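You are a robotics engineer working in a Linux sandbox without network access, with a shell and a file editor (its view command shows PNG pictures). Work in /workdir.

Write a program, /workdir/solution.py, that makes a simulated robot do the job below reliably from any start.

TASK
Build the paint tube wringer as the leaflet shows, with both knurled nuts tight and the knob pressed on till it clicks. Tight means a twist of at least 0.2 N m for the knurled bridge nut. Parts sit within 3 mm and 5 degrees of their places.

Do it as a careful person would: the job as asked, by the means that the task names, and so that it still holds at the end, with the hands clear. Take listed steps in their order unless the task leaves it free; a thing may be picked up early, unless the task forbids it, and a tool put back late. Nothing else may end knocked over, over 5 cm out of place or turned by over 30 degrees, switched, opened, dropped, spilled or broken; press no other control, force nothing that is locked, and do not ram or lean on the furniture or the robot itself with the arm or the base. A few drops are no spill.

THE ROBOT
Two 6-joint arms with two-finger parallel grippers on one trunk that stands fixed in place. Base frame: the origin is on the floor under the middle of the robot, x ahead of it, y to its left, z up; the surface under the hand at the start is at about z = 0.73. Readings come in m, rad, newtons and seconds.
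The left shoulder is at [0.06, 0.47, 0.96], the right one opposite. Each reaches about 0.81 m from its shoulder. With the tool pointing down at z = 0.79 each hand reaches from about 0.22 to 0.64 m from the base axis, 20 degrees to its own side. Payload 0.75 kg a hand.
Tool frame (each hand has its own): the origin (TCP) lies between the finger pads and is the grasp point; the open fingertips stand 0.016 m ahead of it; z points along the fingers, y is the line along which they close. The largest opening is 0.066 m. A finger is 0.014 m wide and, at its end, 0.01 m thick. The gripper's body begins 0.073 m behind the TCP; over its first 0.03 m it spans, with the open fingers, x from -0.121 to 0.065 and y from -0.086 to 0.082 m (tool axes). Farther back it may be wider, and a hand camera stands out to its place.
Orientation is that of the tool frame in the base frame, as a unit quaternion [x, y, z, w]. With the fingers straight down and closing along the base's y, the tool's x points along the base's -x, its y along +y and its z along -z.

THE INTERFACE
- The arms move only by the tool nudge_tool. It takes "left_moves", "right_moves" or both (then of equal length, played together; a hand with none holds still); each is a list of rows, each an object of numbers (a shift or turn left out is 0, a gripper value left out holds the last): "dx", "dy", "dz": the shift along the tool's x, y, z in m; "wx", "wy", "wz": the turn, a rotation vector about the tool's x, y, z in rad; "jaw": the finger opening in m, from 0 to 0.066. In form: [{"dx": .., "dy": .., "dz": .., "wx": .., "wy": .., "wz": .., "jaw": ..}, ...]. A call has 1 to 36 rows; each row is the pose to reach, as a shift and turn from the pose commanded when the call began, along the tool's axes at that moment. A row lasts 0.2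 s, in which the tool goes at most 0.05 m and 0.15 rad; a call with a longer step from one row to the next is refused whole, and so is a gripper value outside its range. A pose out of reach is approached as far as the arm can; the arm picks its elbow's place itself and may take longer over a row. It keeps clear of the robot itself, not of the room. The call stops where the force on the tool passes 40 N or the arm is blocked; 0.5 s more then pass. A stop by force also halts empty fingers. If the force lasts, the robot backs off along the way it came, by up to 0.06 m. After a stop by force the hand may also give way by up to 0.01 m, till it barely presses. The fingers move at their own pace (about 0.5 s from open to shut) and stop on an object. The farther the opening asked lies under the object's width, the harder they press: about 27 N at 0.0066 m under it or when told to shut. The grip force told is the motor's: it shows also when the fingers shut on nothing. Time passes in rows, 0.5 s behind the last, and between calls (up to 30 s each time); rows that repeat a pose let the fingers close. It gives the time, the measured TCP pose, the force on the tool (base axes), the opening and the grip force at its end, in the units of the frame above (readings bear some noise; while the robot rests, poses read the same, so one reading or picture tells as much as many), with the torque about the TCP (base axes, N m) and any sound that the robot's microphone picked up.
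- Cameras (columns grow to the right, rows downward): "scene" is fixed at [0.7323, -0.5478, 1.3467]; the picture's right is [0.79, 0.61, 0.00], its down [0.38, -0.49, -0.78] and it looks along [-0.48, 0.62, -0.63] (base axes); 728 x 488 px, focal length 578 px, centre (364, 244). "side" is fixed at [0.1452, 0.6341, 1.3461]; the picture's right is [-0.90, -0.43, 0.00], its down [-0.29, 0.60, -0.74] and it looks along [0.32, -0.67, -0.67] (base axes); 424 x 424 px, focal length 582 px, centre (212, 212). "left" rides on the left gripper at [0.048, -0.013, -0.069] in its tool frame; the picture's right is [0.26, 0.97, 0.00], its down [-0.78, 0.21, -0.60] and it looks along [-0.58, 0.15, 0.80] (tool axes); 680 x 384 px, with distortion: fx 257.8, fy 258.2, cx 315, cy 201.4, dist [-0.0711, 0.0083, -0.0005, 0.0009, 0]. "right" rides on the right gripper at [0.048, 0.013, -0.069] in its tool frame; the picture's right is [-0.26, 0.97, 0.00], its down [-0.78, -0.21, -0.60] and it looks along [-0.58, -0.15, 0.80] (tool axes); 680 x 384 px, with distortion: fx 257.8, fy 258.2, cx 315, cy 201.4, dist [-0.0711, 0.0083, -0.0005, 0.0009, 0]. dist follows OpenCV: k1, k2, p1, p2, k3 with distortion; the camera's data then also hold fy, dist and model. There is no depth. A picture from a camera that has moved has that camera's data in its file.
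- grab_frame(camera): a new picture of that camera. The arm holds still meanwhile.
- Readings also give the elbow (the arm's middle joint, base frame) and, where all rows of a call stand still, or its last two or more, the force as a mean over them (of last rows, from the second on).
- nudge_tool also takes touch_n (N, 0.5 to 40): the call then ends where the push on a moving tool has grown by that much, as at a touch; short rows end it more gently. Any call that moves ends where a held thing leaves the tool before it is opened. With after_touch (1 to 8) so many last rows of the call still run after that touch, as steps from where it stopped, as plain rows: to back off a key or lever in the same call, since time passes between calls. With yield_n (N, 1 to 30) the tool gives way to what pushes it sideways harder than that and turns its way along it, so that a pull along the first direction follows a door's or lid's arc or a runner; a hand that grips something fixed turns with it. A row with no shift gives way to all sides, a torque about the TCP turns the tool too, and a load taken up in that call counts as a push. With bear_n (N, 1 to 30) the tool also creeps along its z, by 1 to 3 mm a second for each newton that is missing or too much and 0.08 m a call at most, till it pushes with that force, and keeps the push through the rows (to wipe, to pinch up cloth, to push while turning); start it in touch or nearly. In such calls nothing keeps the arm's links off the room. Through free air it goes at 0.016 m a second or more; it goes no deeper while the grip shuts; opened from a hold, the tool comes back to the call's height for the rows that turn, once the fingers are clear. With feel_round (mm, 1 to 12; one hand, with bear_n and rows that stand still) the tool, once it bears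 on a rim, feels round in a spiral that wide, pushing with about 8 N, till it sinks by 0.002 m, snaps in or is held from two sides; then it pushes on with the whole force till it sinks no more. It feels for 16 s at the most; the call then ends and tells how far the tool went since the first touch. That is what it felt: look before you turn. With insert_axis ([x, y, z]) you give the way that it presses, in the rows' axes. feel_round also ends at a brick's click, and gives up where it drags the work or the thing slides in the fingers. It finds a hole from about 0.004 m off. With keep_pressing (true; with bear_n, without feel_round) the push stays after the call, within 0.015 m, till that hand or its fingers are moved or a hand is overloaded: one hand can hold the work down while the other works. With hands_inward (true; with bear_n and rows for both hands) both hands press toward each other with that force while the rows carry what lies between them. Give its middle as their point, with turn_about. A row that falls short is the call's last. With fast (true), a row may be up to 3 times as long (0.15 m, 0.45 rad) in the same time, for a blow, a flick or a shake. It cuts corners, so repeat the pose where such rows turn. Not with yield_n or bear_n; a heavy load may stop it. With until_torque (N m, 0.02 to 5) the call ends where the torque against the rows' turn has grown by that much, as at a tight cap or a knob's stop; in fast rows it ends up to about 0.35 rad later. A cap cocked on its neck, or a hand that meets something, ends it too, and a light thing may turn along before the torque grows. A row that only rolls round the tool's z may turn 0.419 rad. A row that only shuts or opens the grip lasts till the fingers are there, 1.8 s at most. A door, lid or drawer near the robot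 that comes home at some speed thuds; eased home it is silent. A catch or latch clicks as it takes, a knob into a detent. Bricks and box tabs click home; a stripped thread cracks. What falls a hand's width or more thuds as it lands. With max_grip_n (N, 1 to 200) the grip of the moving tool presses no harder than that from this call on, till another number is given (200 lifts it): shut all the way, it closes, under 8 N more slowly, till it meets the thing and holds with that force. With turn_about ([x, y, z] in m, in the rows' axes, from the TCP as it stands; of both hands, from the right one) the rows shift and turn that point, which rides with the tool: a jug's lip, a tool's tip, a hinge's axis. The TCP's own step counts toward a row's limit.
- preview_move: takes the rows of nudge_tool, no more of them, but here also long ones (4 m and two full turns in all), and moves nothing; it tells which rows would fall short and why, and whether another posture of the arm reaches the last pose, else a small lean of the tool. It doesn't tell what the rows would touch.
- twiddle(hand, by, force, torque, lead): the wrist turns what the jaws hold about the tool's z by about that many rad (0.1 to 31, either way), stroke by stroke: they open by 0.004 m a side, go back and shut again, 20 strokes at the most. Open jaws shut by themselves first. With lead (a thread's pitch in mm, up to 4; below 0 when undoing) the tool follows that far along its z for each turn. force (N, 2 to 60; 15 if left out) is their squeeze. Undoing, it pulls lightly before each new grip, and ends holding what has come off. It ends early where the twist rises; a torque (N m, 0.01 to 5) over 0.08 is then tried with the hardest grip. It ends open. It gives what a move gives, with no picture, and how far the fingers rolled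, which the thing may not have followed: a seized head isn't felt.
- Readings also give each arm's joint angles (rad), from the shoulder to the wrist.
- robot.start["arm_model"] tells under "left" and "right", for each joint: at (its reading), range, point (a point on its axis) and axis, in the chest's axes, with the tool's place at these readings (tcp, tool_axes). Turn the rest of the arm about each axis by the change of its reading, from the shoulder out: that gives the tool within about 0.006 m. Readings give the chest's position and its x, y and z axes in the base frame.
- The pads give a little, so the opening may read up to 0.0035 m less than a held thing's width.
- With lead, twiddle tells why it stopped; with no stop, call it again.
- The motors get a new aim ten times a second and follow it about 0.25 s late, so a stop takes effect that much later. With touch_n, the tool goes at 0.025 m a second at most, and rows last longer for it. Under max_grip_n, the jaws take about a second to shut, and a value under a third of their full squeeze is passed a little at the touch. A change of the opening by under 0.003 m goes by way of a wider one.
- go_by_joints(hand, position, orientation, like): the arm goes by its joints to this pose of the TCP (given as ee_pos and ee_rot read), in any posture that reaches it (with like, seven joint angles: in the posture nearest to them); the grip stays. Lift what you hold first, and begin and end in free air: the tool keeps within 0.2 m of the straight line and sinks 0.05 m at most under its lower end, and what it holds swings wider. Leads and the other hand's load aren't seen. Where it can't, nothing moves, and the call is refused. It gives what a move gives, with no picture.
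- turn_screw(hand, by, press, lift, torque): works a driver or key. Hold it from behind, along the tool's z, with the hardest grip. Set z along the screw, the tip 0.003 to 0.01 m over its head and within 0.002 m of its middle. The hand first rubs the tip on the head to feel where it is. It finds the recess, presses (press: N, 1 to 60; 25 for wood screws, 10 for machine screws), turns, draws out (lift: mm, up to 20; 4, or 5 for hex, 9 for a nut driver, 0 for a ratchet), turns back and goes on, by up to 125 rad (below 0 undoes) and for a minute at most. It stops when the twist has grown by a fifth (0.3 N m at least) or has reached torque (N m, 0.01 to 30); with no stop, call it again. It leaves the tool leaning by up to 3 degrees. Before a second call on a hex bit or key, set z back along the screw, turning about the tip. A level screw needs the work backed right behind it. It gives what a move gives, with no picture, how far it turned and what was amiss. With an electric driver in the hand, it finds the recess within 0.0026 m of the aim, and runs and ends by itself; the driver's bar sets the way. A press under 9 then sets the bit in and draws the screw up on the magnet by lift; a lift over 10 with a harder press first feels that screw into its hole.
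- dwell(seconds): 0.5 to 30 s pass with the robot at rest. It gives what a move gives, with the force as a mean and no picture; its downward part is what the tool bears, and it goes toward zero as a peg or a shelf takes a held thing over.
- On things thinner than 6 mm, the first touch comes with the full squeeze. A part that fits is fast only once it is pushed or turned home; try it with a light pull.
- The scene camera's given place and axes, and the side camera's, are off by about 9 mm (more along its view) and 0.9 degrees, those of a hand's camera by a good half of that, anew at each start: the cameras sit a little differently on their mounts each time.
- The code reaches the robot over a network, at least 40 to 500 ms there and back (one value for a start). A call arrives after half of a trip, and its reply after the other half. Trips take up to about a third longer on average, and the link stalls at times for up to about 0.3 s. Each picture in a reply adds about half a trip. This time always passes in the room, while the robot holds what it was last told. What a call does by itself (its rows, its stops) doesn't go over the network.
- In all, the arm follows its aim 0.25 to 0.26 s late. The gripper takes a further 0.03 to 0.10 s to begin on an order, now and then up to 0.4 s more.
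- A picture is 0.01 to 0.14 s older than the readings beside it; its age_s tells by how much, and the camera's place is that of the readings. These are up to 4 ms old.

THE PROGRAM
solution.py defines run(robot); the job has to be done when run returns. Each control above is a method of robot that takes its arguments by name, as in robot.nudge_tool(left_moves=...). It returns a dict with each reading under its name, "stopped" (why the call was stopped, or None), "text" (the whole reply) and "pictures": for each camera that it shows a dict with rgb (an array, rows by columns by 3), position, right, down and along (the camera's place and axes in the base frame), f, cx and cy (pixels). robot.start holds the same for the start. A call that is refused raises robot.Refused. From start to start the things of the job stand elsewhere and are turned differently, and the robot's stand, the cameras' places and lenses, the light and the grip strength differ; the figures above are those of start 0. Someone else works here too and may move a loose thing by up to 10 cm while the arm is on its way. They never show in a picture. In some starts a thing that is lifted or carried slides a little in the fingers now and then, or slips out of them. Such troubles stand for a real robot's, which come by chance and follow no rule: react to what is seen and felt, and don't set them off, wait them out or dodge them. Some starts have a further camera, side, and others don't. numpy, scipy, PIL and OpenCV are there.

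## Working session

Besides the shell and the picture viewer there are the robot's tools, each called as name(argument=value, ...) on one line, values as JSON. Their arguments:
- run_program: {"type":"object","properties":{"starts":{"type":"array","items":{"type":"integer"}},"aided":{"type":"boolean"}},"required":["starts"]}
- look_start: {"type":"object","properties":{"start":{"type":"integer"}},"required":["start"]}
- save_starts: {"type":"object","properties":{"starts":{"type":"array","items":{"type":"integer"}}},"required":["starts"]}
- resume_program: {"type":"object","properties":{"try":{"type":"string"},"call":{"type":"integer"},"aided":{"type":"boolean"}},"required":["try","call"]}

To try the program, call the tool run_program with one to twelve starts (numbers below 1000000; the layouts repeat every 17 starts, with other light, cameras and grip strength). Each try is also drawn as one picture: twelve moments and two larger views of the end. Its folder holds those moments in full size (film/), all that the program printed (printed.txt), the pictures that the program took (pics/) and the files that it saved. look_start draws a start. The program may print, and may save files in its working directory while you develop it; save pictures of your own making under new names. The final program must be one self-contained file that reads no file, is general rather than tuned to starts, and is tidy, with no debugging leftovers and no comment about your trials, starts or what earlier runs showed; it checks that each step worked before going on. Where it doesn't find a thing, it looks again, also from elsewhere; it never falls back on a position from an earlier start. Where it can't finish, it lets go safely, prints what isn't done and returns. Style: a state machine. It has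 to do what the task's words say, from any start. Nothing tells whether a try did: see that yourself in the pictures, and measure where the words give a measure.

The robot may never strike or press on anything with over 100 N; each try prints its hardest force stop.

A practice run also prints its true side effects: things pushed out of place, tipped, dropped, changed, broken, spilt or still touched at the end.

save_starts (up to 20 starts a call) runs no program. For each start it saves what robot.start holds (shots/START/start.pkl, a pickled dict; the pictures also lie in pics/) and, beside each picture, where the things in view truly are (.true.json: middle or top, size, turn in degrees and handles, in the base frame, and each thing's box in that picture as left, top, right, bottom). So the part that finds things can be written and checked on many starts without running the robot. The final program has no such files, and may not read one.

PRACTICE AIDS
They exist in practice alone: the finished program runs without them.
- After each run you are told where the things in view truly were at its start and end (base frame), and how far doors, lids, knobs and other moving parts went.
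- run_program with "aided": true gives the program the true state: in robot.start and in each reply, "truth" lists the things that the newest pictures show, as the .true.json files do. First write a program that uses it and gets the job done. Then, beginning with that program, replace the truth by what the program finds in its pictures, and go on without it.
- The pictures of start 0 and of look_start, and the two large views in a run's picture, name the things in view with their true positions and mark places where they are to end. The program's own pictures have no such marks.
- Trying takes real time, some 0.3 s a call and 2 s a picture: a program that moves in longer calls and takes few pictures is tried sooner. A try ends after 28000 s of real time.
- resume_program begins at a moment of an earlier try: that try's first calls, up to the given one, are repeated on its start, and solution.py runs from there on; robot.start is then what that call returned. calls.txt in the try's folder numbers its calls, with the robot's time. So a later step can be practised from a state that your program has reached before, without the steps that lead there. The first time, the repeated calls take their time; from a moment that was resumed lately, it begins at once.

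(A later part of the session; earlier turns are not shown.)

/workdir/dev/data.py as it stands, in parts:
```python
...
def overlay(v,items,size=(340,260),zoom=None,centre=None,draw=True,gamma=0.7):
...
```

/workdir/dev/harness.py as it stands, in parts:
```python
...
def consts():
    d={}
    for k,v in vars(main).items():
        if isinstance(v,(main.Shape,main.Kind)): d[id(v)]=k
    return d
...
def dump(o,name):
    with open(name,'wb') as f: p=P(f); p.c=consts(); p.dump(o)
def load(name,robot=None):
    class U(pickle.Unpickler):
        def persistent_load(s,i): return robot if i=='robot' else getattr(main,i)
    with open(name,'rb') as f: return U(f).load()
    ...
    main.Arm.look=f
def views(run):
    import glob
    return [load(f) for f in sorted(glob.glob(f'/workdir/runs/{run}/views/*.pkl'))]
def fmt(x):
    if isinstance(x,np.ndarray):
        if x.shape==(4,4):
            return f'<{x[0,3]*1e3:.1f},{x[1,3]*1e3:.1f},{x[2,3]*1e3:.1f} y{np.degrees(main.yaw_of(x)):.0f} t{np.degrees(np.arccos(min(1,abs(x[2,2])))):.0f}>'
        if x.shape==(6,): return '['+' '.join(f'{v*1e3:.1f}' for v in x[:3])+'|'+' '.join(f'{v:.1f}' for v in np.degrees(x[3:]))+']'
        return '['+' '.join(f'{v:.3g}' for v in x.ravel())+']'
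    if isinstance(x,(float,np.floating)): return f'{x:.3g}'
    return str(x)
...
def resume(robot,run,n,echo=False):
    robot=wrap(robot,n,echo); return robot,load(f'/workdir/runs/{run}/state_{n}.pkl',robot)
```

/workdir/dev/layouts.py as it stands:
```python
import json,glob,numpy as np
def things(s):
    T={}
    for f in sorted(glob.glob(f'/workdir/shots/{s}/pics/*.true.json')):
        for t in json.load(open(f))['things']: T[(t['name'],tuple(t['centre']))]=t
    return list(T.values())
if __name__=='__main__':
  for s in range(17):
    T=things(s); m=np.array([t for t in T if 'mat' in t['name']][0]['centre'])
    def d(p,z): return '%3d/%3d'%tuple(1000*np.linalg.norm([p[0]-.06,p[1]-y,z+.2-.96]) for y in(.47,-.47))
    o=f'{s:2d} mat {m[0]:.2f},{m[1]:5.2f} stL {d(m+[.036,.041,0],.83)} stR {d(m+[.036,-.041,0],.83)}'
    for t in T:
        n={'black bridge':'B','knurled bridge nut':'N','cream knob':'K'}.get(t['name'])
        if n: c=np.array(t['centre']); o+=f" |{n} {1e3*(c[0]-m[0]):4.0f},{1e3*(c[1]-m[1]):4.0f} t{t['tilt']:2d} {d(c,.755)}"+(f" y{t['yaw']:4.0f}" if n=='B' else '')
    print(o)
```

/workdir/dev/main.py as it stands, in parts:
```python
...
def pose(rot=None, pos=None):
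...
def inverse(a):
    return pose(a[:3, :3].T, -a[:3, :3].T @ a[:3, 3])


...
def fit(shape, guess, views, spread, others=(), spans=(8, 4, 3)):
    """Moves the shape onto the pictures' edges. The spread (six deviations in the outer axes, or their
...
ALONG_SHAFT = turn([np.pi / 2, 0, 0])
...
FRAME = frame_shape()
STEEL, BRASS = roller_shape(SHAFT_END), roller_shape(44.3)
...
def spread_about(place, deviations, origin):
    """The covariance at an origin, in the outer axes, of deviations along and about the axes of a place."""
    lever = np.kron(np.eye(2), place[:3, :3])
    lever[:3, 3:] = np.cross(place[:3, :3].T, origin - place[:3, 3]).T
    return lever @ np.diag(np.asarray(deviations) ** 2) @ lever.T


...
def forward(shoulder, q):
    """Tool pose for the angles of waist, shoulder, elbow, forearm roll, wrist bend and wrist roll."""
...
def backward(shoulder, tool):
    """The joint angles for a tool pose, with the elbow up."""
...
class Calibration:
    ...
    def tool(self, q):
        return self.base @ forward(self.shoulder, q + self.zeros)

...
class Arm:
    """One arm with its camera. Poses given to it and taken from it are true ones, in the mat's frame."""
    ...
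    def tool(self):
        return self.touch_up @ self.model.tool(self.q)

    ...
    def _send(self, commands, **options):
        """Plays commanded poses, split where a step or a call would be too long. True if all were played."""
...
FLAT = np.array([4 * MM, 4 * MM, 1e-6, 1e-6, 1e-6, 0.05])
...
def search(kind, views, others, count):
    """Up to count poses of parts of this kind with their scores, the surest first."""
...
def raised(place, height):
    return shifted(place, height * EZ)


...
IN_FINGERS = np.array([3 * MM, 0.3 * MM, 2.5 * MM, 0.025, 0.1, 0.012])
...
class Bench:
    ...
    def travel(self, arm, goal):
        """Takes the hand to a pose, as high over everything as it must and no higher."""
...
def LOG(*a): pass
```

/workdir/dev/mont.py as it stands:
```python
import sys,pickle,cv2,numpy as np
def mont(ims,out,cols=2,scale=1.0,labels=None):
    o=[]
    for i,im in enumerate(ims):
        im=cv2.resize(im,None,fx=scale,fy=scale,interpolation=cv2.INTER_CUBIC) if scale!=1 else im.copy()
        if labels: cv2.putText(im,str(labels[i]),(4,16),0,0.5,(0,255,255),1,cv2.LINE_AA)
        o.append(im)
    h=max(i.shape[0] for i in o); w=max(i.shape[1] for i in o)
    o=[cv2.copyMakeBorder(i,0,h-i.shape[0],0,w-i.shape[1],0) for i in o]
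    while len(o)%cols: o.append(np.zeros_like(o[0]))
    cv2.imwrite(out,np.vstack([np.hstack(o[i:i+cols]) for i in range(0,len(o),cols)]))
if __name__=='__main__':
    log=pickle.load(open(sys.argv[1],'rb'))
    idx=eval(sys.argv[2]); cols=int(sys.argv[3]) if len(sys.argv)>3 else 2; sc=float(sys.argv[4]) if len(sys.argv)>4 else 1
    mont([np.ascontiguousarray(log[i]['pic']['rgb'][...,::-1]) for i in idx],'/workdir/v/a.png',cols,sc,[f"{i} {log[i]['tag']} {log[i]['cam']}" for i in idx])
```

```bash
cd /workdir; sed -n '/fit_steel/,/fit_left_nut/p' runs/027_start5/log.txt | cut -c1-130; grep -E "^(279|294|299|314) " runs/027_start5/replies.txt | cut -c1-700
```

```text
70 == state 70 fit_steel t=181.4
70 plan 0.272 left <-59.1,171.2,21.9 y90 t10> <19.9,-3.1,45.5 y90 t0>
74 measure steel roller [0.1 0.8 0.3|-0.6 0.1 -0.0] 0.757
78 at grip steel roller [1.1 0.1 -0.1|-0.2 -0.3 0.1] [0.8 -0.5 1.8]
81 load steel roller [-0.0 -0.1 -0.4|0.1 -0.9 -0.0] 0.629 0.0208
84 load steel roller [0.0 -0.0 -0.0|-0.2 -0.2 0.2] 0.682 0.0208
84 frame [0.0 -0.0 0.0|-0.0 -0.0 0.0] 0.654
87 settled [-0.324 -0.141 48.9]
88 push 45 [0.589 -1.43 46.8] [0.7 0.3 0]
89 push 40.4 [0.494 -1.12 43.2] [-0.6 1.8 2.5]
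90 push 35.8 [0.801 -0.79 38] [-0.5 0.3 1.2]
91 push 31.2 [0.704 -0.766 34.7] [-0.1 1.1 3.6]
93 load steel roller [0.1 -0.0 -0.1|-0.1 0.1 0.0] 0.661 0.0208
93 frame [-0.0 -0.0 -0.0|-0.0 -0.0 -0.1] 0.638
100 settled [-0.271 0.397 49.8]
101 push 45 [0.734 -0.23 47.8] [0.7 -0.7 0.7]
102 push 40.4 [0.333 0.294 43.4] [0.8 0.3 0.2]
103 push 35.8 [0.426 0.236 38.3] [-1.1 0.5 0.1]
104 push 31.2 [0.216 -0.35 34.4] [-2.8 -0.1 2.4]
106 load steel roller [-0.1 0.0 -0.1|-0.2 -0.2 0.1] 0.662 0.0208
106 frame [0.1 0.1 0.0|-0.0 -0.0 0.3] 0.693
113 settled [0.632 0.441 50.1]
114 push 45 [2.15 -1.04 46.2] [1.1 -1.1 1]
115 push 40.4 [2.17 -0.949 44.5] [-1.1 1.1 4.5]
117 load steel roller [0.0 0.0 0.0|-0.2 -0.1 0.0] 0.666 0.0208
117 frame [-0.0 -0.1 0.0|-0.0 -0.0 -0.1] 0.656
126 settled [-1.37 -0.459 50.8]
127 push 45 [-0.754 -1.07 45.5] [0 -0.4 0.1]
128 push 40.4 [-0.155 -0.439 41.6] [-0.3 -0.6 -0.3]
129 push 35.8 [0.347 -0.617 37.7] [0.4 -1.2 -0.1]
130 push 31.2 [-0.558 -0.174 32.6] [-1.3 0.5 1.6]
131 push 26.6 [-0.265 -0.54 27.3] [-0.3 -0.2 1]
132 push 22 [-0.465 -0.42 23.6] [-0.2 -0.2 0.6]
133 push 17.4 [-0.466 -0.598 19.3] [-0.8 -0.8 0.9]
134 push 12.8 [-0.162 -0.372 14.9] [-0.7 -0.6 1.2]
135 push 8.2 [-0.464 -0.446 9.68] [-1.1 -0.7 0.5]
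136 push 3.6 [-0.365 -0.024 4.8] [-0.6 0 1]
137 push -1 [-0.364 0.0989 0.597] [-0.3 0.6 3.4]
138 load steel roller [-0.0 -0.1 -0.9|0.2 2.3 -0.4] 0.623 0.0208
138 frame [0.1 0.2 0.0|-0.0 0.0 -0.1] 0.566
138 threaded [0.0957 -0.267 1.11] 2.42
141 frame [0.0 -0.2 0.0|-0.0 -0.0 0.2] 0.651
141 measure steel roller [-0.1 -0.2 0.6|0.5 0.6 0.4] 0.725
141 == state 141 fit_brass t=297.6
141 plan 0.0876 left <40.0,171.5,21.4 y91 t1> <20.1,-3.2,67.0 y90 t0>
144 measure brass roller [0.0 0.4 0.3|-0.7 -0.0 -0.1] 0.75
149 at grip brass roller [-0.0 0.5 0.8|0.1 0.1 0.1] [-1.4 1.7 0.6]
152 load brass roller [0.5 -0.0 -0.5|-0.1 -1.7 0.5] 0.656 0.0211
155 load brass roller [-0.1 0.2 0.4|-0.4 -0.7 0.3] 0.713 0.0211
155 frame [-0.2 -0.0 0.0|-0.0 -0.0 -0.1] 0.645
158 settled [0.0638 0.337 29.1]
159 push 24 [0.362 -0.779 24.9] [0 0 -0.2]
160 push 19.8 [-0.0399 -0.658 20.7] [0.7 0.3 -0.7]
161 push 15.7 [0.167 -0.737 16.4] [0.4 -0.8 -2.3]
162 push 11.5 [0.273 -0.413 12.3] [0.3 0.7 0.8]
163 push 7.33 [0.0592 -0.456 7.33] [-0.4 1.1 -0.4]
164 push 3.17 [0.159 -0.336 3.84] [0.3 1 1.1]
165 push -1 [0.358 -0.317 0.335] [-0.7 2.3 2.7]
166 load brass roller [0.0 -0.1 -0.2|0.1 0.2 -0.1] 0.647 0.0211
166 frame [0.1 -0.0 -0.0|-0.0 -0.0 0.0] 0.61
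166 threaded [0.618 -0.581 0.335] 0.427
169 frame [-0.0 -0.0 -0.0|-0.0 0.0 -0.0] 0.711
169 measure brass roller [0.3 1.2 -0.3|0.3 -0.1 0.5] 0.583
169 == state 169 fit_bridge t=339.8
169 plan 0.908 left <31.8,-141.7,28.7 y100 t9> <27.1,-1.4,94.2 y90 t8>
172 measure bridge [0.0 -0.1 -0.1|0.1 -0.0 0.0] 0.607
175 at grip bridge [0.2 -1.2 0.3|-0.4 -0.2 -0.1] [-2.3 3.2 1.5]
178 load bridge [-0.1 -0.2 -0.5|-0.2 -0.1 -0.1] 0.658 0.0454
181 load bridge [0.2 -0.0 -0.2|-0.1 0.1 0.1] 0.802 0.0454
181 frame [-0.3 0.3 -0.0|0.0 -0.0 0.8] 0.727
190 settled [-0.911 0.847 21.5]
191 push 17.3 [1.24 -0.638 19.4] [-1.5 1.6 4.4]
192 push 13.6 [1.28 -1.6 19.1] [-3.4 3.3 8.9]
194 load bridge [-0.0 0.0 0.0|-0.1 0.0 0.0] 0.809 0.0454
194 frame [0.0 -0.0 -0.0|0.0 -0.0 -0.1] 0.724
203 settled [0.278 -0.76 22.1]
204 push 17.3 [-1.23 -0.258 17.2] [-0.3 0.7 0.3]
205 push 13.6 [-0.465 -0.64 14.8] [0.8 -0.9 -0.1]
206 push 9.98 [-0.393 -0.588 11.1] [0.7 -1.1 -0.1]
207 push 6.32 [-0.594 -0.354 6.73] [0.7 0 0.9]
208 push 2.66 [-1.04 -0.208 3.9] [0.3 -0.3 1]
209 push -1 [-0.496 -0.712 0.425] [0.1 0.1 2.6]
210 load bridge [0.0 -0.0 -0.0|0.0 0.0 -0.0] 0.722 0.0454
210 frame [0.3 -0.2 0.0|-0.0 0.0 -0.2] 0.559
210 threaded [0.116 -0.525 -0.0632] 0.311
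213 frame [-0.1 0.1 0.0|-0.0 0.0 -0.4] 0.713
213 measure bridge [0.2 -0.4 0.0|0.3 0.3 0.2] 0.668
213 == state 213 fit_left_nut t=395.9
279 nudge_tool {'left_moves': 36, 'until_torque': 0.14} clock: 584.9 | left_ee_pos: [0.3769, 0.1718, 0.8396] | left_contact_force: [0.5, 0.5, -0.1] | left_ft_torque: [0.0, 0.08, -0.1] | left_gripper_width: 0.0262 | left_gripper_force: 27.1 | left_joint angles: [0.782, 0.494, 0.0, 1.628, -0.065, 1.096, -1.129] | left joints allow a turn about the tool's z of: [1.92, -4.189] | stopped in row 31 (left hand): the torque grew by the amount asked; the commanded pose is now the measured one
294 nudge_tool {'left_moves': 36, 'until_torque': 0.14} clock: 628.2 | left_ee_pos: [0.3807, 0.1769, 0.8422] | left_contact_force: [-0.3, 0.1, 0.9] | left_ft_torque: [-0.08, -0.11, -0.16] | left_gripper_width: 0.0264 | left_gripper_force: 26.5 | left_joint angles: [0.682, 0.463, 0.0, 1.677, 0.147, 1.038, 1.604] | left joints allow a turn about the tool's z of: [4.538, -1.396] | stopped in row 9 (left hand): the torque grew by the amount asked; the commanded pose is now the measured one
299 nudge_tool {'left_moves': 36, 'until_torque': 0.14} clock: 635.9 | left_ee_pos: [0.3777, 0.1772, 0.8399] | left_contact_force: [-0.5, 0.2, 4.4] | left_ft_torque: [0.02, 0.0, -0.23] | left_gripper_width: 0.0257 | left_gripper_force: 27.1 | left_joint angles: [0.703, 0.421, 0.0, 1.756, 0.11, 0.927, 2.367] | left joints allow a turn about the tool's z of: [5.411, -0.698] | stopped in row 3 (left hand): the torque grew by the amount asked; the commanded pose is now the measured one
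314 nudge_tool {'left_moves': 3} clock: 655.6 | left_ee_pos: [0.3858, 0.193, 0.844] | left_contact_force: [-0.5, 0.2, 0.4] | left_mean force: [-0.78, 4.47, 0.1] | left_ft_torque: [0.03, 0.01, 0.01] | left_gripper_width: 0.0002 | left_gripper_force: 21.1 | left_joint angles: [0.667, 0.415, 0.0, 1.745, 0.099, 0.969, 1.937] | left joints allow a turn about the tool's z of: [4.887, -1.047] | stopped in row 3 (left hand): the held thing left the tool; the commanded pose is now the measured one
```

View /workdir/runs/027_start11/film.png

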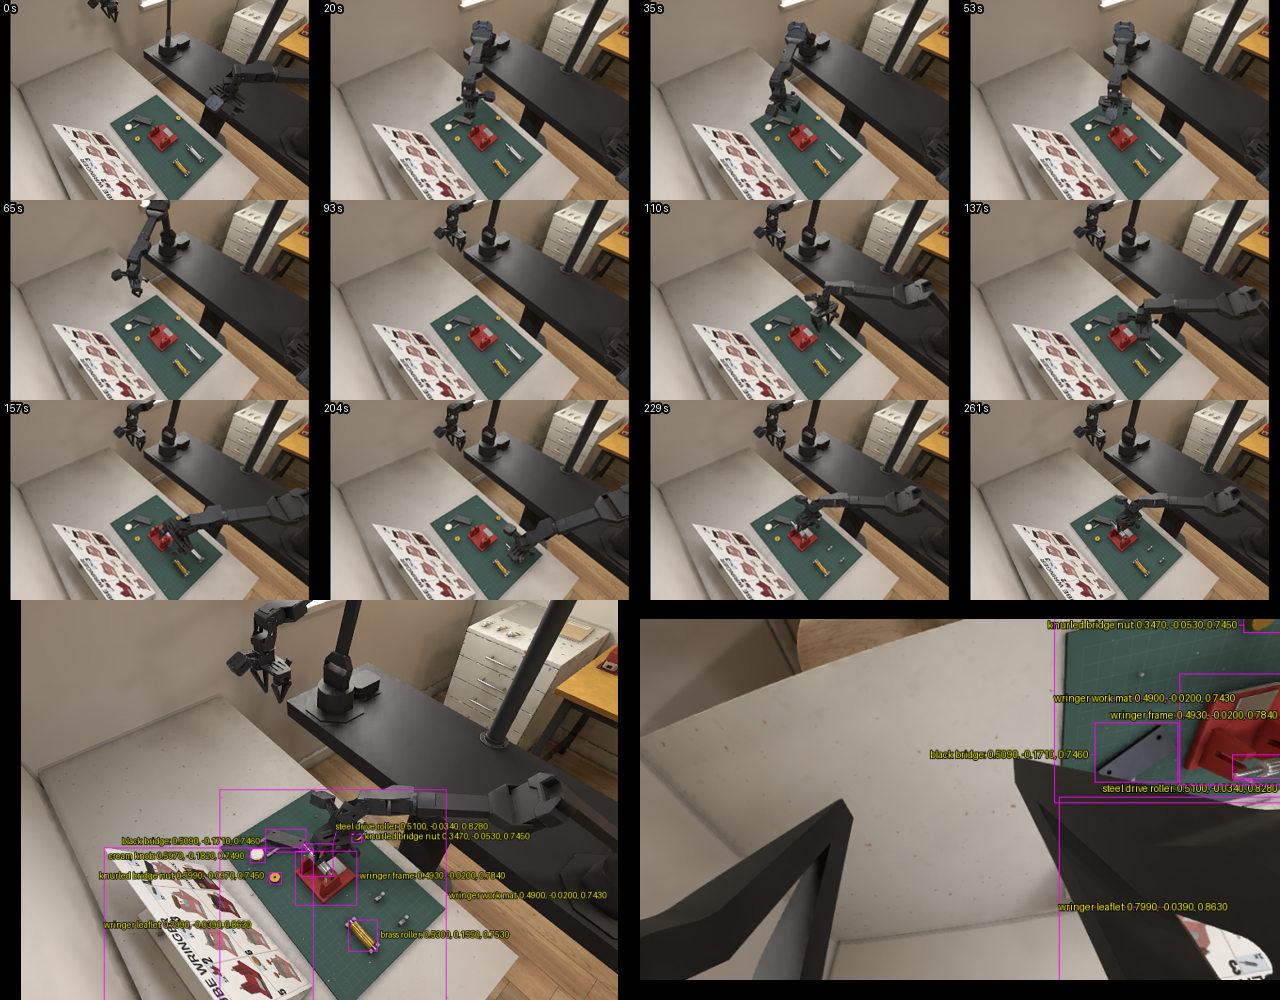

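```bash
cd /workdir; python3 - <<'E'
p='dev/harness.py'; s=open(p).read()
s=s.replace("def views(run):","""    fit=main.fit
    def g(shape,guess,views,*a,**k):
        r=fit(shape,guess,views,*a,**k)
        if len(views)==1 and hasattr(views[0],'call'):
            with open('fits.pkl','ab') as f: pickle.dump((views[0].call,consts().get(id(shape)),guess,r[0],r[1],views[0].place),f)
        return r
    main.fit=g
def fits(run):
    out=[]
    with open(f'/workdir/runs/{run}/fits.pkl','rb') as f:
        try:
            while 1: out.append(pickle.load(f))
        except EOFError: return out
def views(run):""")
open(p,'w').write(s)
E
cd dev; cat > t1.py <<'E'
from data import *
V={v.call:v for v in load('027_start11')}
print(sorted(V)[-9:])
_,job=None,H.load('/workdir/runs/027_start11/state_70.pkl')
F=job.bench.frame.place; print(H.fmt(F))
ims=[]
for c in (82,85,127):
    v=V[c]; held=inverse(V[127].tool)@pose(ALONG_SHAFT,[.020,-.002,.090])
    g=v.tool@held
    p,s=fit(STEEL,g,[v],spread_about(v.tool,IN_FINGERS,g[:3,3]),(),(12,6,3)); print(c,H.fmt(inverse(v.tool)@p),H.fmt(p),s, H.fmt(v.tool))
    f,s=fit(FRAME,F,[v],FLAT,[(STEEL,p)],(10,6,3)); print('  ',H.fmt(f),s)
    ims.append(overlay(v,[(STEEL,p),(FRAME,f)],(680,480),zoom=2.0))
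ims.append(cv2.resize(V[85].rgb[...,::-1],(680,480)))
mont(ims,'/workdir/v/a.png',2)
E
python3 t1.py
```

```text
[68, 70, 73, 82, 85, 94, 101, 114, 127]
<-0.2,0.3,-0.0 y0 t0>
82 <3.4,1.3,10.7 y86 t82> <-59.9,174.7,36.5 y-1 t89> 0.598437568046654 <-61.2,173.1,47.7 y90 t10>
   <-0.2,-0.1,-0.0 y-0 t0> 0.6398868358467061
85 <4.1,0.8,12.3 y85 t81> <18.3,0.4,89.5 y1 t89> 0.45556087014229013 <11.8,-2.0,100.4 y87 t28>
   <-0.4,-0.1,-0.0 y0 t0> 0.5427352086962525
127 <4.0,1.1,12.7 y87 t83> <20.2,-2.3,89.1 y-1 t88> 0.5029022108815469 <13.0,-4.3,100.2 y86 t30>
   <-0.1,-0.7,-0.0 y1 t0> 0.37959000079328664
```

View /workdir/v/a.png

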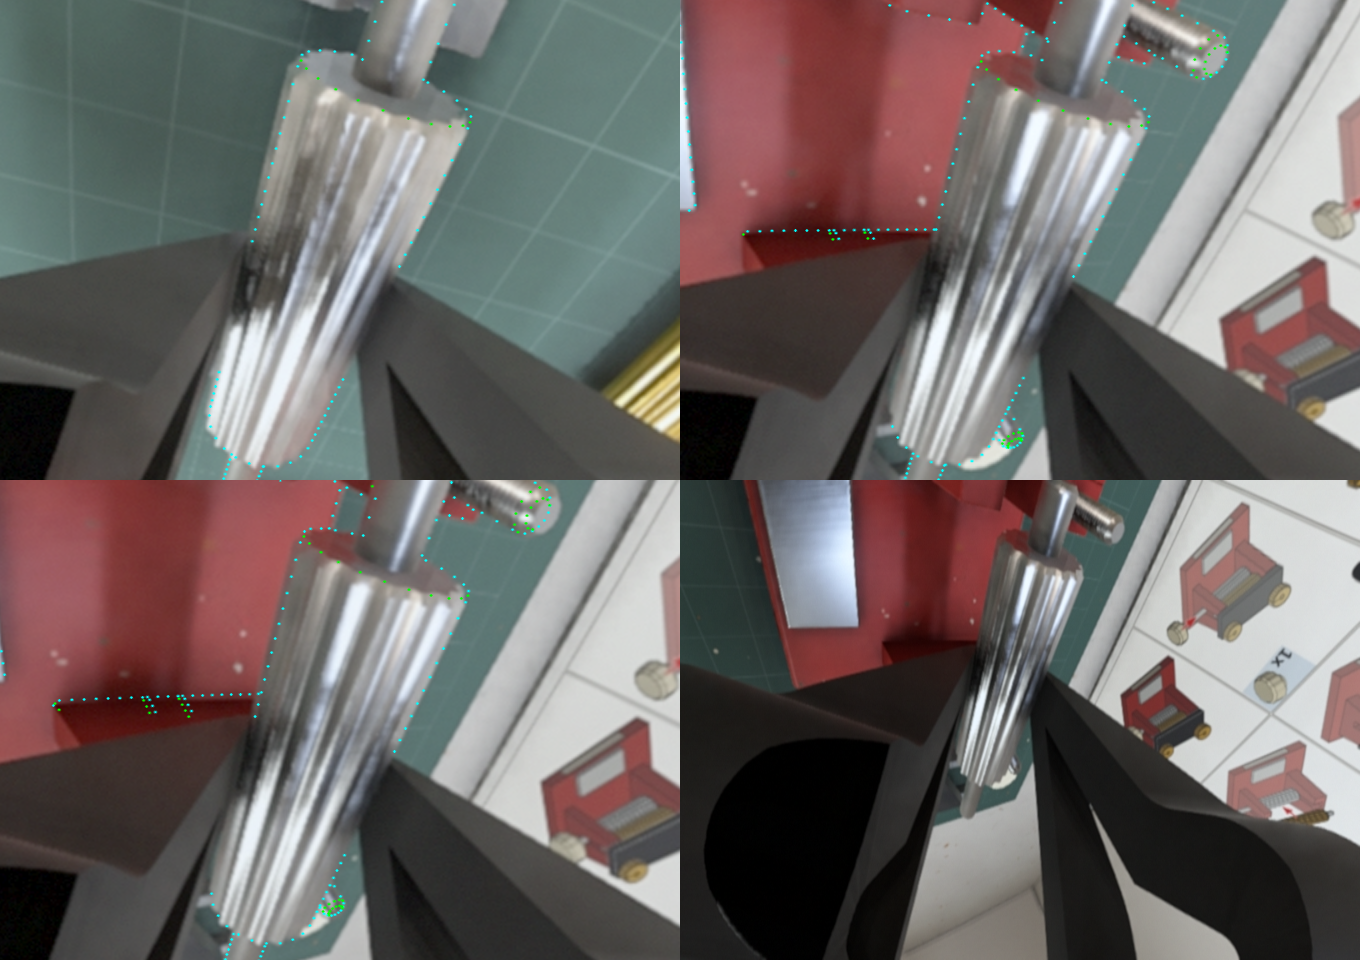

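```bash
cd /workdir; sed -n '88,91p' runs/027_start11/calls.txt | cut -c1-400; sed -n '86,100p' runs/027_start11/replies.txt | cut -c1-330; ls dev/*.py | xargs wc -l | tail -30; sed -n 1,40p dev/kin.py | head -5
```

```text
88 221.1 s nudge_tool
89 222.5 s nudge_tool
90 223.7 s nudge_tool
91 224.8 s nudge_tool
86 nudge_tool {'left_moves': 3} clock: 219.2 | left_ee_pos: [0.4987, -0.0279, 0.8343] | left_contact_force: [3.1, -2.9, -2.0] | left_ft_torque: [-0.01, 0.0, -0.06] | left_gripper_width: 0.0204 | left_gripper_force: 33.4 | left_joint angles: [0.937, 0.998, 0.0, 0.798, -0.375, 0.923, -0.497] | left joints allow a turn about the to
87 nudge_tool {'left_moves': 2} clock: 220.1 | left_ee_pos: [0.4983, -0.0285, 0.8355] | left_contact_force: [0.1, 0.2, -3.0] | left_ft_torque: [0.01, -0.04, -0.06] | left_gripper_width: 0.0204 | left_gripper_force: 32.8 | left_joint angles: [0.937, 0.997, 0.0, 0.796, -0.375, 0.927, -0.496] | left joints allow a turn about the to
88 nudge_tool {'left_moves': 2} clock: 221.1 | left_ee_pos: [0.4998, -0.0287, 0.8393] | left_contact_force: [4.0, -6.2, -2.0] | left_ft_torque: [-0.05, -0.03, -0.03] | left_gripper_width: 0.0204 | left_gripper_force: 32.7 | left_joint angles: [0.937, 0.988, 0.0, 0.803, -0.386, 0.916, -0.483] | left joints allow a turn about the 
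89 nudge_tool {'left_moves': 3} clock: 222.5 | left_ee_pos: [0.4995, -0.0295, 0.8345] | left_contact_force: [-0.6, 1.9, 0.6] | left_ft_torque: [0.0, 0.05, -0.03] | left_gripper_width: 0.0204 | left_gripper_force: 33.4 | left_joint angles: [0.937, 0.997, 0.0, 0.805, -0.38, 0.909, -0.485] | left joints allow a turn about the tool'
90 nudge_tool {'left_moves': 3} clock: 223.7 | left_ee_pos: [0.4994, -0.0282, 0.8277] | left_contact_force: [-4.0, 5.6, -0.2] | left_ft_torque: [-0.03, 0.0, -0.01] | left_gripper_width: 0.0204 | left_gripper_force: 33.3 | left_joint angles: [0.937, 1.009, 0.0, 0.798, -0.384, 0.913, -0.483] | left joints allow a turn about the to
91 nudge_tool {'left_moves': 3} clock: 224.8 | left_ee_pos: [0.5008, -0.0287, 0.8266] | left_contact_force: [-2.1, 2.8, 0.5] | left_ft_torque: [0.08, 0.04, -0.01] | left_gripper_width: 0.0204 | left_gripper_force: 33.0 | left_joint angles: [0.935, 1.012, 0.0, 0.798, -0.387, 0.904, -0.478] | left joints allow a turn about the too
92 nudge_tool {'left_moves': 3} clock: 226.0 | left_ee_pos: [0.5016, -0.0286, 0.8244] | left_contact_force: [-3.4, 4.2, 3.5] | left_ft_torque: [-0.01, 0.06, -0.12] | left_gripper_width: 0.0204 | left_gripper_force: 32.8 | left_joint angles: [0.935, 1.018, 0.0, 0.798, -0.389, 0.899, -0.478] | left joints allow a turn about the to
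93 nudge_tool {'left_moves': 5} clock: 227.6 | left_ee_pos: [0.5009, -0.0301, 0.8481] | left_contact_force: [4.6, -7.3, -2.3] | left_ft_torque: [0.03, -0.02, 0.07] | left_gripper_width: 0.0204 | left_gripper_force: 33.2 | left_joint angles: [0.935, 0.983, 0.0, 0.787, -0.372, 0.93, -0.503] | left joints allow a turn about the too
94 grab_frame {'camera': 'left'} taken
95 nudge_tool {'left_moves': 3} clock: 229.0 | left_ee_pos: [0.5015, -0.031, 0.8443] | left_contact_force: [-0.5, -0.4, 1.3] | left_ft_torque: [0.02, 0.04, 0.04] | left_gripper_width: 0.0204 | left_gripper_force: 33.5 | left_joint angles: [0.935, 0.984, 0.0, 0.798, -0.375, 0.909, -0.504] | left joints allow a turn about the tool
96 nudge_tool {'left_moves': 2} clock: 230.0 | left_ee_pos: [0.5012, -0.0296, 0.8374] | left_contact_force: [-1.9, 2.2, -0.5] | left_ft_torque: [-0.03, 0.0, -0.03] | left_gripper_width: 0.0204 | left_gripper_force: 32.8 | left_joint angles: [0.934, 0.993, 0.0, 0.801, -0.377, 0.908, -0.503] | left joints allow a turn about the to
97 nudge_tool {'left_moves': 2} clock: 231.0 | left_ee_pos: [0.5009, -0.0299, 0.8372] | left_contact_force: [3.7, -4.9, -2.3] | left_ft_torque: [0.04, -0.02, -0.05] | left_gripper_width: 0.0204 | left_gripper_force: 33.2 | left_joint angles: [0.935, 0.993, 0.0, 0.801, -0.375, 0.908, -0.501] | left joints allow a turn about the t
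98 nudge_tool {'left_moves': 3} clock: 232.2 | left_ee_pos: [0.5005, -0.0296, 0.833] | left_contact_force: [0.7, 0.6, 0.7] | left_ft_torque: [-0.04, 0.03, 0.05] | left_gripper_width: 0.0204 | left_gripper_force: 33.1 | left_joint angles: [0.934, 0.993, 0.0, 0.815, -0.375, 0.89, -0.499] | left joints allow a turn about the tool's
99 nudge_tool {'left_moves': 3} clock: 233.3 | left_ee_pos: [0.501, -0.03, 0.8329] | left_contact_force: [-2.4, 3.4, 4.0] | left_ft_torque: [-0.03, 0.02, -0.06] | left_gripper_width: 0.0204 | left_gripper_force: 33.4 | left_joint angles: [0.934, 0.995, 0.0, 0.815, -0.377, 0.885, -0.499] | left joints allow a turn about the tool'
100 nudge_tool {'left_moves': 4} clock: 234.7 | left_ee_pos: [0.5003, -0.029, 0.8418] | left_contact_force: [0.1, -0.1, -2.2] | left_ft_torque: [-0.02, -0.03, 0.07] | left_gripper_width: 0.0204 | left_gripper_force: 32.9 | left_joint angles: [0.934, 0.991, 0.0, 0.785, -0.367, 0.934, -0.518] | left joints allow a turn about the t
    49 dev/base.py
    27 dev/cam.py
    56 dev/data.py
    26 dev/dbg.py
    25 dev/det.py
    86 dev/exp.py
  1710 dev/final.py
    25 dev/fr.py
   126 dev/grid.py
    76 dev/harness.py
    21 dev/kin.py
    15 dev/layouts.py
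  1727 dev/main.py
    15 dev/mont.py
    20 dev/mos.py
    35 dev/pa.py
    38 dev/pl.py
    10 dev/show.py
    11 dev/sol_dev.py
    14 dev/t1.py
     4 dev/tr.py
  4116 total
from base import *
L1,A1,L2,L3=0.3059,0.1959,0.300,0.1998
SG={'left':-1,'right':1}
def shoulder(side): return np.array([0.06,-0.47*SG[side],0.96])
def Rz(a): c,s=np.cos(a),np.sin(a); return np.array([[c,-s,0],[s,c,0],[0,0,1]])
```

```bash
cd /workdir; python3 - <<'E'
p='dev/harness.py'; s=open(p).read()
s=s.replace("    fit=main.fit\n","""    send=main.Arm._send
    def h(self,commands,**k):
        r=send(self,commands,**k)
        with open('moves.pkl','ab') as f: pickle.dump(dict(n=self.robot.n,side=self.side,ok=r,cmd=np.array([main.backward(self.shoulder,c) for c in commands]),q=self.q,force=self.force,torque=self.torque,aim=self.aim,ways=self.ways,lag=self.friction.state.copy(),shoulder=self.shoulder,clock=self.robot.clock),f)
        return r
    main.Arm._send=h
    fit=main.fit
""")
s=s.replace("""def fits(run):
    out=[]
    with open(f'/workdir/runs/{run}/fits.pkl','rb') as f:""","""def fits(run,name='fits'):
    out=[]
    with open(f'/workdir/runs/{run}/{name}.pkl','rb') as f:""")
open(p,'w').write(s)
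E
cat > solution.py <<'E'
import sys; sys.path.insert(0,'/workdir/dev')
from main import *
import main,harness as H
def run(robot):
    robot,job=H.resume(robot,'027_start11',70); b=job.bench; L=b.left; LOG=main.LOG
    for q in ([-0.934,0.99,0.80,-0.375,0.908,0.5],):
        T=raised(L.model.tool(np.array(q)),0.04); b.travel(L,T); C=L.command
        LOG('A')
        for k in range(10):
            L._send([raised(C,0.025)]*2); L._send([raised(C,0.012),raised(C,0.004),C,C])
        LOG('B')
        for k in range(6): L._send([C]*3)
        LOG('C')
        for k in range(8): L._send([raised(C,1e-5*(k%2+1))]*3)
        LOG('D')
        for k in range(20): L._send([raised(C,-0.0005*(k+1))]*2)
        LOG('E')
        for k in range(8):
            L._send([raised(C,0.025)]*2); L._send([raised(C,0.012*(1-j/12)) for j in range(13)]+[C]*3)
        LOG('F')
        for k in range(6):
            L._send([raised(C,0.025),raised(C,0.025),raised(C,0.012),raised(C,0.004),C,C])
E
```

```text
(no output)
```

resume_program(try="runs/027_start11", call=70)

```text
start 11: the program ran to its end; ended at 286 s after 77 calls; force stops 0; side effects: none; picture: runs/028_start11/film.png
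truly, at the start (base frame, m): steel drive roller middle [0.43, 0.143, 0.753], turned 0.0 degrees; brass roller middle [0.53, 0.155, 0.753], turned 0.0 degrees; black bridge middle [0.509, -0.171, 0.746], turned 122.0 degrees; knurled bridge nut middle [0.599, -0.097, 0.745], turned 52.0 degrees; knurled bridge nut middle [0.347, -0.053, 0.745], turned 133.0 degrees; cream knob middle [0.597, -0.182, 0.749], turned -157.0 degrees; wringer frame middle [0.493, -0.02, 0.784], turned -90.0 degrees; wringer work mat middle [0.49, -0.02, 0.743], turned -90.0 degrees
truly, at the end (base frame, m): steel drive roller middle [0.43, 0.143, 0.753], turned 0.0 degrees; brass roller middle [0.53, 0.155, 0.753], turned 0.0 degrees; black bridge middle [0.509, -0.171, 0.746], turned 122.0 degrees; knurled bridge nut middle [0.599, -0.097, 0.745], turned 52.0 degrees; knurled bridge nut middle [0.347, -0.053, 0.745], turned 133.0 degrees; cream knob middle [0.597, -0.182, 0.749], turned -157.0 degrees; wringer frame middle [0.493, -0.02, 0.784], turned -90.0 degrees; wringer work mat middle [0.49, -0.02, 0.743], turned -90.0 degrees; wringer leaflet middle [0.799, -0.039, 0.863], turned -85.0 degrees
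```

```bash
cd /workdir/dev; cat > t2.py <<'E'
from data import *
M=H.fits('028_start11','moves'); marks={int(l.split()[0]):l.split()[1] for l in open('/workdir/runs/028_start11/log.txt')}
for m in M[1:]:
    if m['n']-1 in marks: print(marks[m['n']-1])
    c=m['cmd'][-1]; e=gap(forward(m['shoulder'],m['q']),forward(m['shoulder'],c))
    if abs(forward(m['shoulder'],c)[2,3]-forward(M[0]['shoulder'],M[0]['cmd'][-1])[2,3]-0.025)<1e-4: continue
    print(m['n'],((c-m['q'])*1e3).round(1),(e[:3]*1e3).round(1),m['force'])
E
python3 t2.py
```

```text
A
73 [  4.7 -12.2 -19.8   2.6   5.2   0.3] [ -5.2   1.4 -15.2] [ 1.7 -2.1  1.3]
75 [  4.9 -15.9   8.2  -3.7 -10.3   6.4] [-3.4 -0.5 -8.5] [0.3 0.8 0.6]
77 [  4.5 -16.8  -4.7  -4.4  -7.3   7.8] [ -4.3   1.5 -13.9] [ 1.3 -1.5  1. ]
79 [  4.6 -17.2   0.6  -5.9 -10.1   9.7] [ -3.9   1.1 -12.4] [ 1.6 -1.9  0.8]
81 [  4.4 -17.6 -10.2  -4.8  -3.7   6.1] [ -4.4   2.1 -16.3] [ 2.  -4.5  1. ]
83 [  3.5 -15.9   2.5  -4.4  -7.3   6.8] [ -2.8   0.6 -10.5] [ 0.9 -1.3  0.7]
85 [  3.4 -17.3 -10.4  -2.5  -1.9   4. ] [ -3.9   2.  -15.9] [ 1.8 -3.2  0.1]
87 [  3.4 -19.2  16.8  -7.7 -13.4  12.4] [-1.6 -0.4 -7.8] [ 0.8 -0.5  0.6]
89 [  2.7 -20.7   6.8  -3.5  -9.    5.9] [ -2.4   0.6 -12.1] [ 1.3 -1.9  1.7]
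91 [  3.  -21.5   2.2  -4.9  -6.1   6.6] [ -2.6   1.1 -14.3] [ 2.1 -1.5  0.1]
B
92 [  3.1 -20.3  -1.4  -4.7  -3.4   7.4] [ -2.7   1.2 -14.6] [ 1.3 -2.1  1. ]
93 [  3.4 -19.8  -3.4  -4.5  -1.9   7.1] [ -2.9   1.2 -14.9] [ 1.1 -1.7  0.6]
94 [  3.1 -21.4  -0.4  -4.2  -5.2   7.5] [ -2.9   1.3 -15.1] [ 1.1 -1.7  0.7]
95 [  3.  -21.1  -1.9  -3.9  -4.    6.9] [ -2.9   1.4 -15.4] [ 1.1 -1.4  1.1]
96 [  3.  -21.5  -2.7  -3.6  -3.    6.4] [ -2.9   1.4 -15.8] [ 0.8 -1.6  0.5]
97 [  3.  -20.7  -4.8  -3.3  -1.7   5.9] [ -3.    1.5 -16. ] [ 1.1 -1.4  0.5]
C
98 [  2.9 -20.4  -6.1  -3.1  -0.8   5.4] [ -3.    1.6 -16.2] [ 0.8 -1.2  0.5]
99 [  2.7 -20.2  -6.2  -3.   -1.    5.2] [ -2.9   1.7 -16.1] [ 0.7 -1.1  0.7]
100 [  2.6 -19.8  -7.3  -2.8  -0.4   4.8] [ -2.9   1.8 -16.2] [ 0.8 -1.   0.3]
101 [  2.9 -22.5  -1.5  -5.9  -6.    7.3] [ -2.9   1.9 -16.4] [ 0.6 -0.9  0.5]
102 [  2.9 -22.6  -1.7  -5.9  -5.8   7.2] [ -2.9   1.9 -16.5] [ 0.3 -0.8  0.3]
103 [  3.  -23.4  -1.4  -5.8  -5.2   7.1] [ -2.9   1.8 -16.9] [ 0.4 -0.6  0.6]
104 [  3.  -23.5  -1.6  -5.8  -5.    7. ] [ -2.9   1.8 -17. ] [ 0.4 -0.8  0.4]
105 [  3.  -23.6  -1.8  -5.7  -4.7   6.9] [ -2.9   1.8 -17.1] [ 0.3 -0.5  0.3]
D
106 [  2.9 -22.8  -1.9  -5.8  -5.4   7.1] [ -2.9   1.9 -16.7] [ 1.  -0.3  0. ]
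107 [  2.4 -22.8  -2.6  -5.4  -4.9   6.3] [ -2.7   2.1 -16.9] [ 1.6 -3.1  1.1]
108 [  2.4 -21.6  -7.9  -4.3  -2.4   6.4] [ -3.1   2.5 -17.9] [ 2.2 -3.2  0.5]
109 [  2.5 -20.5  -8.7  -4.4  -2.7   6.6] [ -3.2   2.6 -17.5] [ 0.7 -1.9 -0.4]
110 [  2.5 -21.3  -5.7  -5.1  -3.3   5.7] [ -2.9   2.3 -17. ] [ 2.4 -3.   0. ]
111 [  2.4 -20.7  -6.   -5.2  -3.7   5.7] [ -2.9   2.4 -16.7] [ 2.  -3.2  0.4]
112 [  2.5 -20.   -5.9  -5.4  -4.4   6.2] [ -3.    2.4 -16.3] [ 0.6 -1.   0.8]
113 [  2.5 -19.8  -5.   -5.7  -5.4   6.7] [ -3.    2.4 -15.9] [ 2.4 -2.   0.6]
114 [  2.7 -19.3  -5.3  -5.8  -5.6   6.9] [ -3.1   2.4 -15.7] [ 1.8 -2.   0.9]
115 [  2.6 -18.6  -5.4  -5.9  -6.2   7.1] [ -3.1   2.5 -15.3] [ 2.1 -1.9  0.2]
116 [  2.1 -18.6  -6.2  -5.4  -5.5   6.2] [ -2.9   2.7 -15.6] [ 1.5 -3.4  0.4]
117 [  1.3 -18.9  -5.5  -2.3  -5.8   3.1] [ -2.8   2.6 -15.3] [ 1.9 -3.   0.6]
118 [  1.4 -17.8  -6.6  -3.1  -5.3   6.4] [ -2.8   2.7 -15. ] [ 1.1 -2.2  0.9]
119 [  1.2 -19.5  -1.6  -3.8  -8.5   7.5] [ -2.5   2.5 -14.5] [ 0.8 -1.4  0.5]
120 [  1.3 -18.2  -3.3  -3.4  -6.6   4.2] [ -2.5   2.4 -14.1] [ 1.  -1.9  0.4]
121 [  1.4 -19.3  -0.   -3.9  -8.6   5.1] [ -2.4   2.2 -13.8] [-0.1 -1.9  1.1]
122 [  1.4 -19.1   0.8  -4.5  -7.6   5.4] [ -2.1   2.  -13.3] [ 0.6 -1.8  1.4]
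123 [  1.3 -19.2   2.1  -4.7  -8.8   5.7] [ -2.   2. -13.] [-0.2 -0.2  1.7]
124 [  0.6 -15.5 -13.3  -1.7   1.9   0.2] [ -2.3   3.  -15.4] [ 1.8 -3.6  0.3]
125 [  0.6 -15.3 -12.7  -1.9   1.2   0.5] [ -2.3   3.  -15.1] [ 0.4 -1.7  0.1]
E
127 [  0.4 -23.4   1.2  -2.2  -8.2   2.9] [ -1.9   2.3 -15.9] [ 0.6 -1.   0.5]
129 [  0.  -22.8  -9.   -2.4  -5.    4.7] [ -2.5   3.7 -19.2] [ 2.6 -3.3  0.3]
131 [ -0.1 -21.9  -0.   -5.1  -8.5   6.4] [ -1.4   2.9 -15.6] [ 1.  -1.4  0.7]
133 [  0.1 -20.   -8.5  -3.8  -2.3   4.1] [ -1.8   3.2 -17. ] [ 1.1 -1.3  0.2]
135 [ -1.4 -20.5  -5.7  -0.5  -5.   -0.7] [ -1.4   3.3 -16.3] [ 1.7 -2.4  0.5]
137 [ -0.6 -19.7  -2.   -2.3  -7.1   1.8] [ -1.4   2.8 -14.6] [ 1.9 -2.8  0.9]
139 [ -0.7 -23.1  -6.1  -3.2  -1.9   2.8] [ -1.2   3.2 -18.1] [ 2.  -3.   0.1]
141 [ -0.7 -21.2 -11.4  -2.9  -0.2   4.8] [ -1.6   3.7 -18.7] [ 1.9 -3.1  0.6]
F
142 [ -0.4 -21.5  -8.5  -4.9  -7.1   5.8] [ -2.1   4.2 -18.5] [ 1.2 -2.9  0.5]
143 [ -1.1 -18.7 -21.1   0.2   4.2  -1.6] [ -2.2   4.5 -20.3] [ 2.1 -3.1  0.2]
144 [ -1.5 -18.5 -19.8   0.    2.7  -1.4] [ -2.    4.6 -19.8] [ 2.3 -3.   0.2]
145 [ -1.6 -18.8 -18.9  -0.9   2.5   1.9] [ -1.8   4.6 -19.7] [ 1.9 -3.2  0.4]
146 [ -1.9 -18.3 -20.8   0.7  -1.2  -1.9] [ -2.5   5.3 -20.3] [ 1.2 -2.6  0.2]
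147 [ -1.3 -17.6 -10.   -3.3  -3.5   2.8] [ -1.3   3.9 -16.1] [ 2.7 -2.9  0.4]
```

```bash
cd /workdir/dev; cat > t2.py <<'E'
from data import *
import re,ast
M=H.fits('028_start11','moves'); marks={int(l.split()[0]):l.split()[1] for l in open('/workdir/runs/028_start11/log.txt')}
J={}
for l in open('/workdir/runs/028_start11/replies.txt'):
    m=re.search(r'left_joint angles: (\[.*?\])',l)
    if m: j=np.array(ast.literal_eval(m.group(1))); J[int(l.split()[0])]=j[[0,1,3,4,5,6]]*[-1,1,1,1,1,1]
q0=M[1]['cmd'][-1]; print(J[73],M[2]['q'])
off=np.median([m['q']-J[m['n']] for m in M[1:]],0); print(off*1e3,np.std([m['q']-J[m['n']] for m in M[1:]],0)*1e3)
C=M[0]['cmd'][-1]
for m in M[1:]:
    if m['n']-1 in marks: print(marks[m['n']-1])
    c=m['cmd'][-1]; q=J[m['n']]+off
    if m['n']<80 or 104<m['n']<126 or m['n']>141: print(m['n'],((c-C)*1e3).round(0)[:5],((q-C)*1e3).round(0)[:5])
E
python3 t2.py
```

```text
[-0.9  0.9  0.8  0.4  1.  -0.5] [-0.9  0.9  0.8 -0.4  1.   0.5]
[   0.2   -0.2    0.6 -692.9   -1.2  908.5] [ 0.7  1.2  2.5 11.2  2.1 18.9]
A
72 [  0. -10. -64.  15.  70.] [ -5.   9. -27.  -3.  55.]
73 [0. 0. 0. 0. 0.] [-5. 11. 22.  9. -6.]
74 [  0. -10. -64.  15.  70.] [ -5.   9. -29.  -2.  60.]
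75 [0. 0. 0. 0. 0.] [-5. 16. -9.  2. 12.]
76 [  0. -10. -64.  15.  70.] [ -5.  14. -48.  -7.  73.]
77 [0. 0. 0. 0. 0.] [-5. 16.  5.  4.  6.]
78 [  0. -10. -64.  15.  70.] [ -5.  14. -41.  -9.  74.]
79 [0. 0. 0. 0. 0.] [-3. 16.  1.  4.  8.]
B
C
105 [ 0. -0. -0.  0.  0.] [-1. 23.  5.  4.  5.]
D
106 [ 0.  0.  1. -0. -1.] [-1. 23.  5.  4.  5.]
107 [ 0.  1.  2. -1. -3.] [-1. 23.  6.  5.  1.]
108 [ 0.  1.  3. -1. -4.] [-1. 23. 12.  5. -1.]
109 [ 0.  1.  4. -1. -5.] [-1. 23. 12.  5. -1.]
110 [ 0.  2.  5. -2. -6.] [-1. 23. 12.  5. -4.]
111 [ 0.  2.  6. -2. -8.] [-1. 23. 13.  5. -4.]
112 [ 0.  2.  7. -2. -9.] [-1. 23. 13.  7. -4.]
113 [  0.   3.   8.  -3. -10.] [-1. 23. 13.  7. -4.]
114 [  0.   3.   9.  -3. -12.] [-1. 23. 13.  7. -4.]
115 [  0.   3.  10.  -3. -13.] [-1. 23. 15.  7. -4.]
116 [  0.   4.  11.  -3. -14.] [-1. 23. 17.  9. -8.]
117 [  0.   4.  12.  -4. -15.] [-1. 23. 18.  9. -9.]
118 [  0.   4.  13.  -4. -17.] [-1. 23. 18.  9. -9.]
119 [  0.   5.  14.  -4. -18.] [ -1.  23.  18.   9. -13.]
120 [  0.   5.  15.  -5. -19.] [ -1.  23.  18.  11. -13.]
121 [  0.   5.  16.  -5. -20.] [ -1.  23.  20.  11. -13.]
122 [  0.   6.  17.  -5. -22.] [ -1.  23.  20.  11. -16.]
123 [  0.   6.  18.  -6. -23.] [ -1.  23.  20.  11. -16.]
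124 [  0.   7.  19.  -6. -24.] [ -0.  23.  29.  12. -22.]
125 [  0.   7.  20.  -6. -25.] [ -0.  23.  29.  12. -23.]
E
F
142 [0. 0. 0. 0. 0.] [ 2. 19. 12.  5.  5.]
143 [0. 0. 0. 0. 0.] [ 2. 19. 20.  7. -2.]
144 [0. 0. 0. 0. 0.] [ 2. 18. 18.  7. -1.]
145 [0. 0. 0. 0. 0.] [ 2. 18. 18.  7. -2.]
146 [0. 0. 0. 0. 0.] [ 2. 18. 22.  7.  1.]
147 [0. 0. 0. 0. 0.] [ 2. 16. 13.  5.  1.]
```

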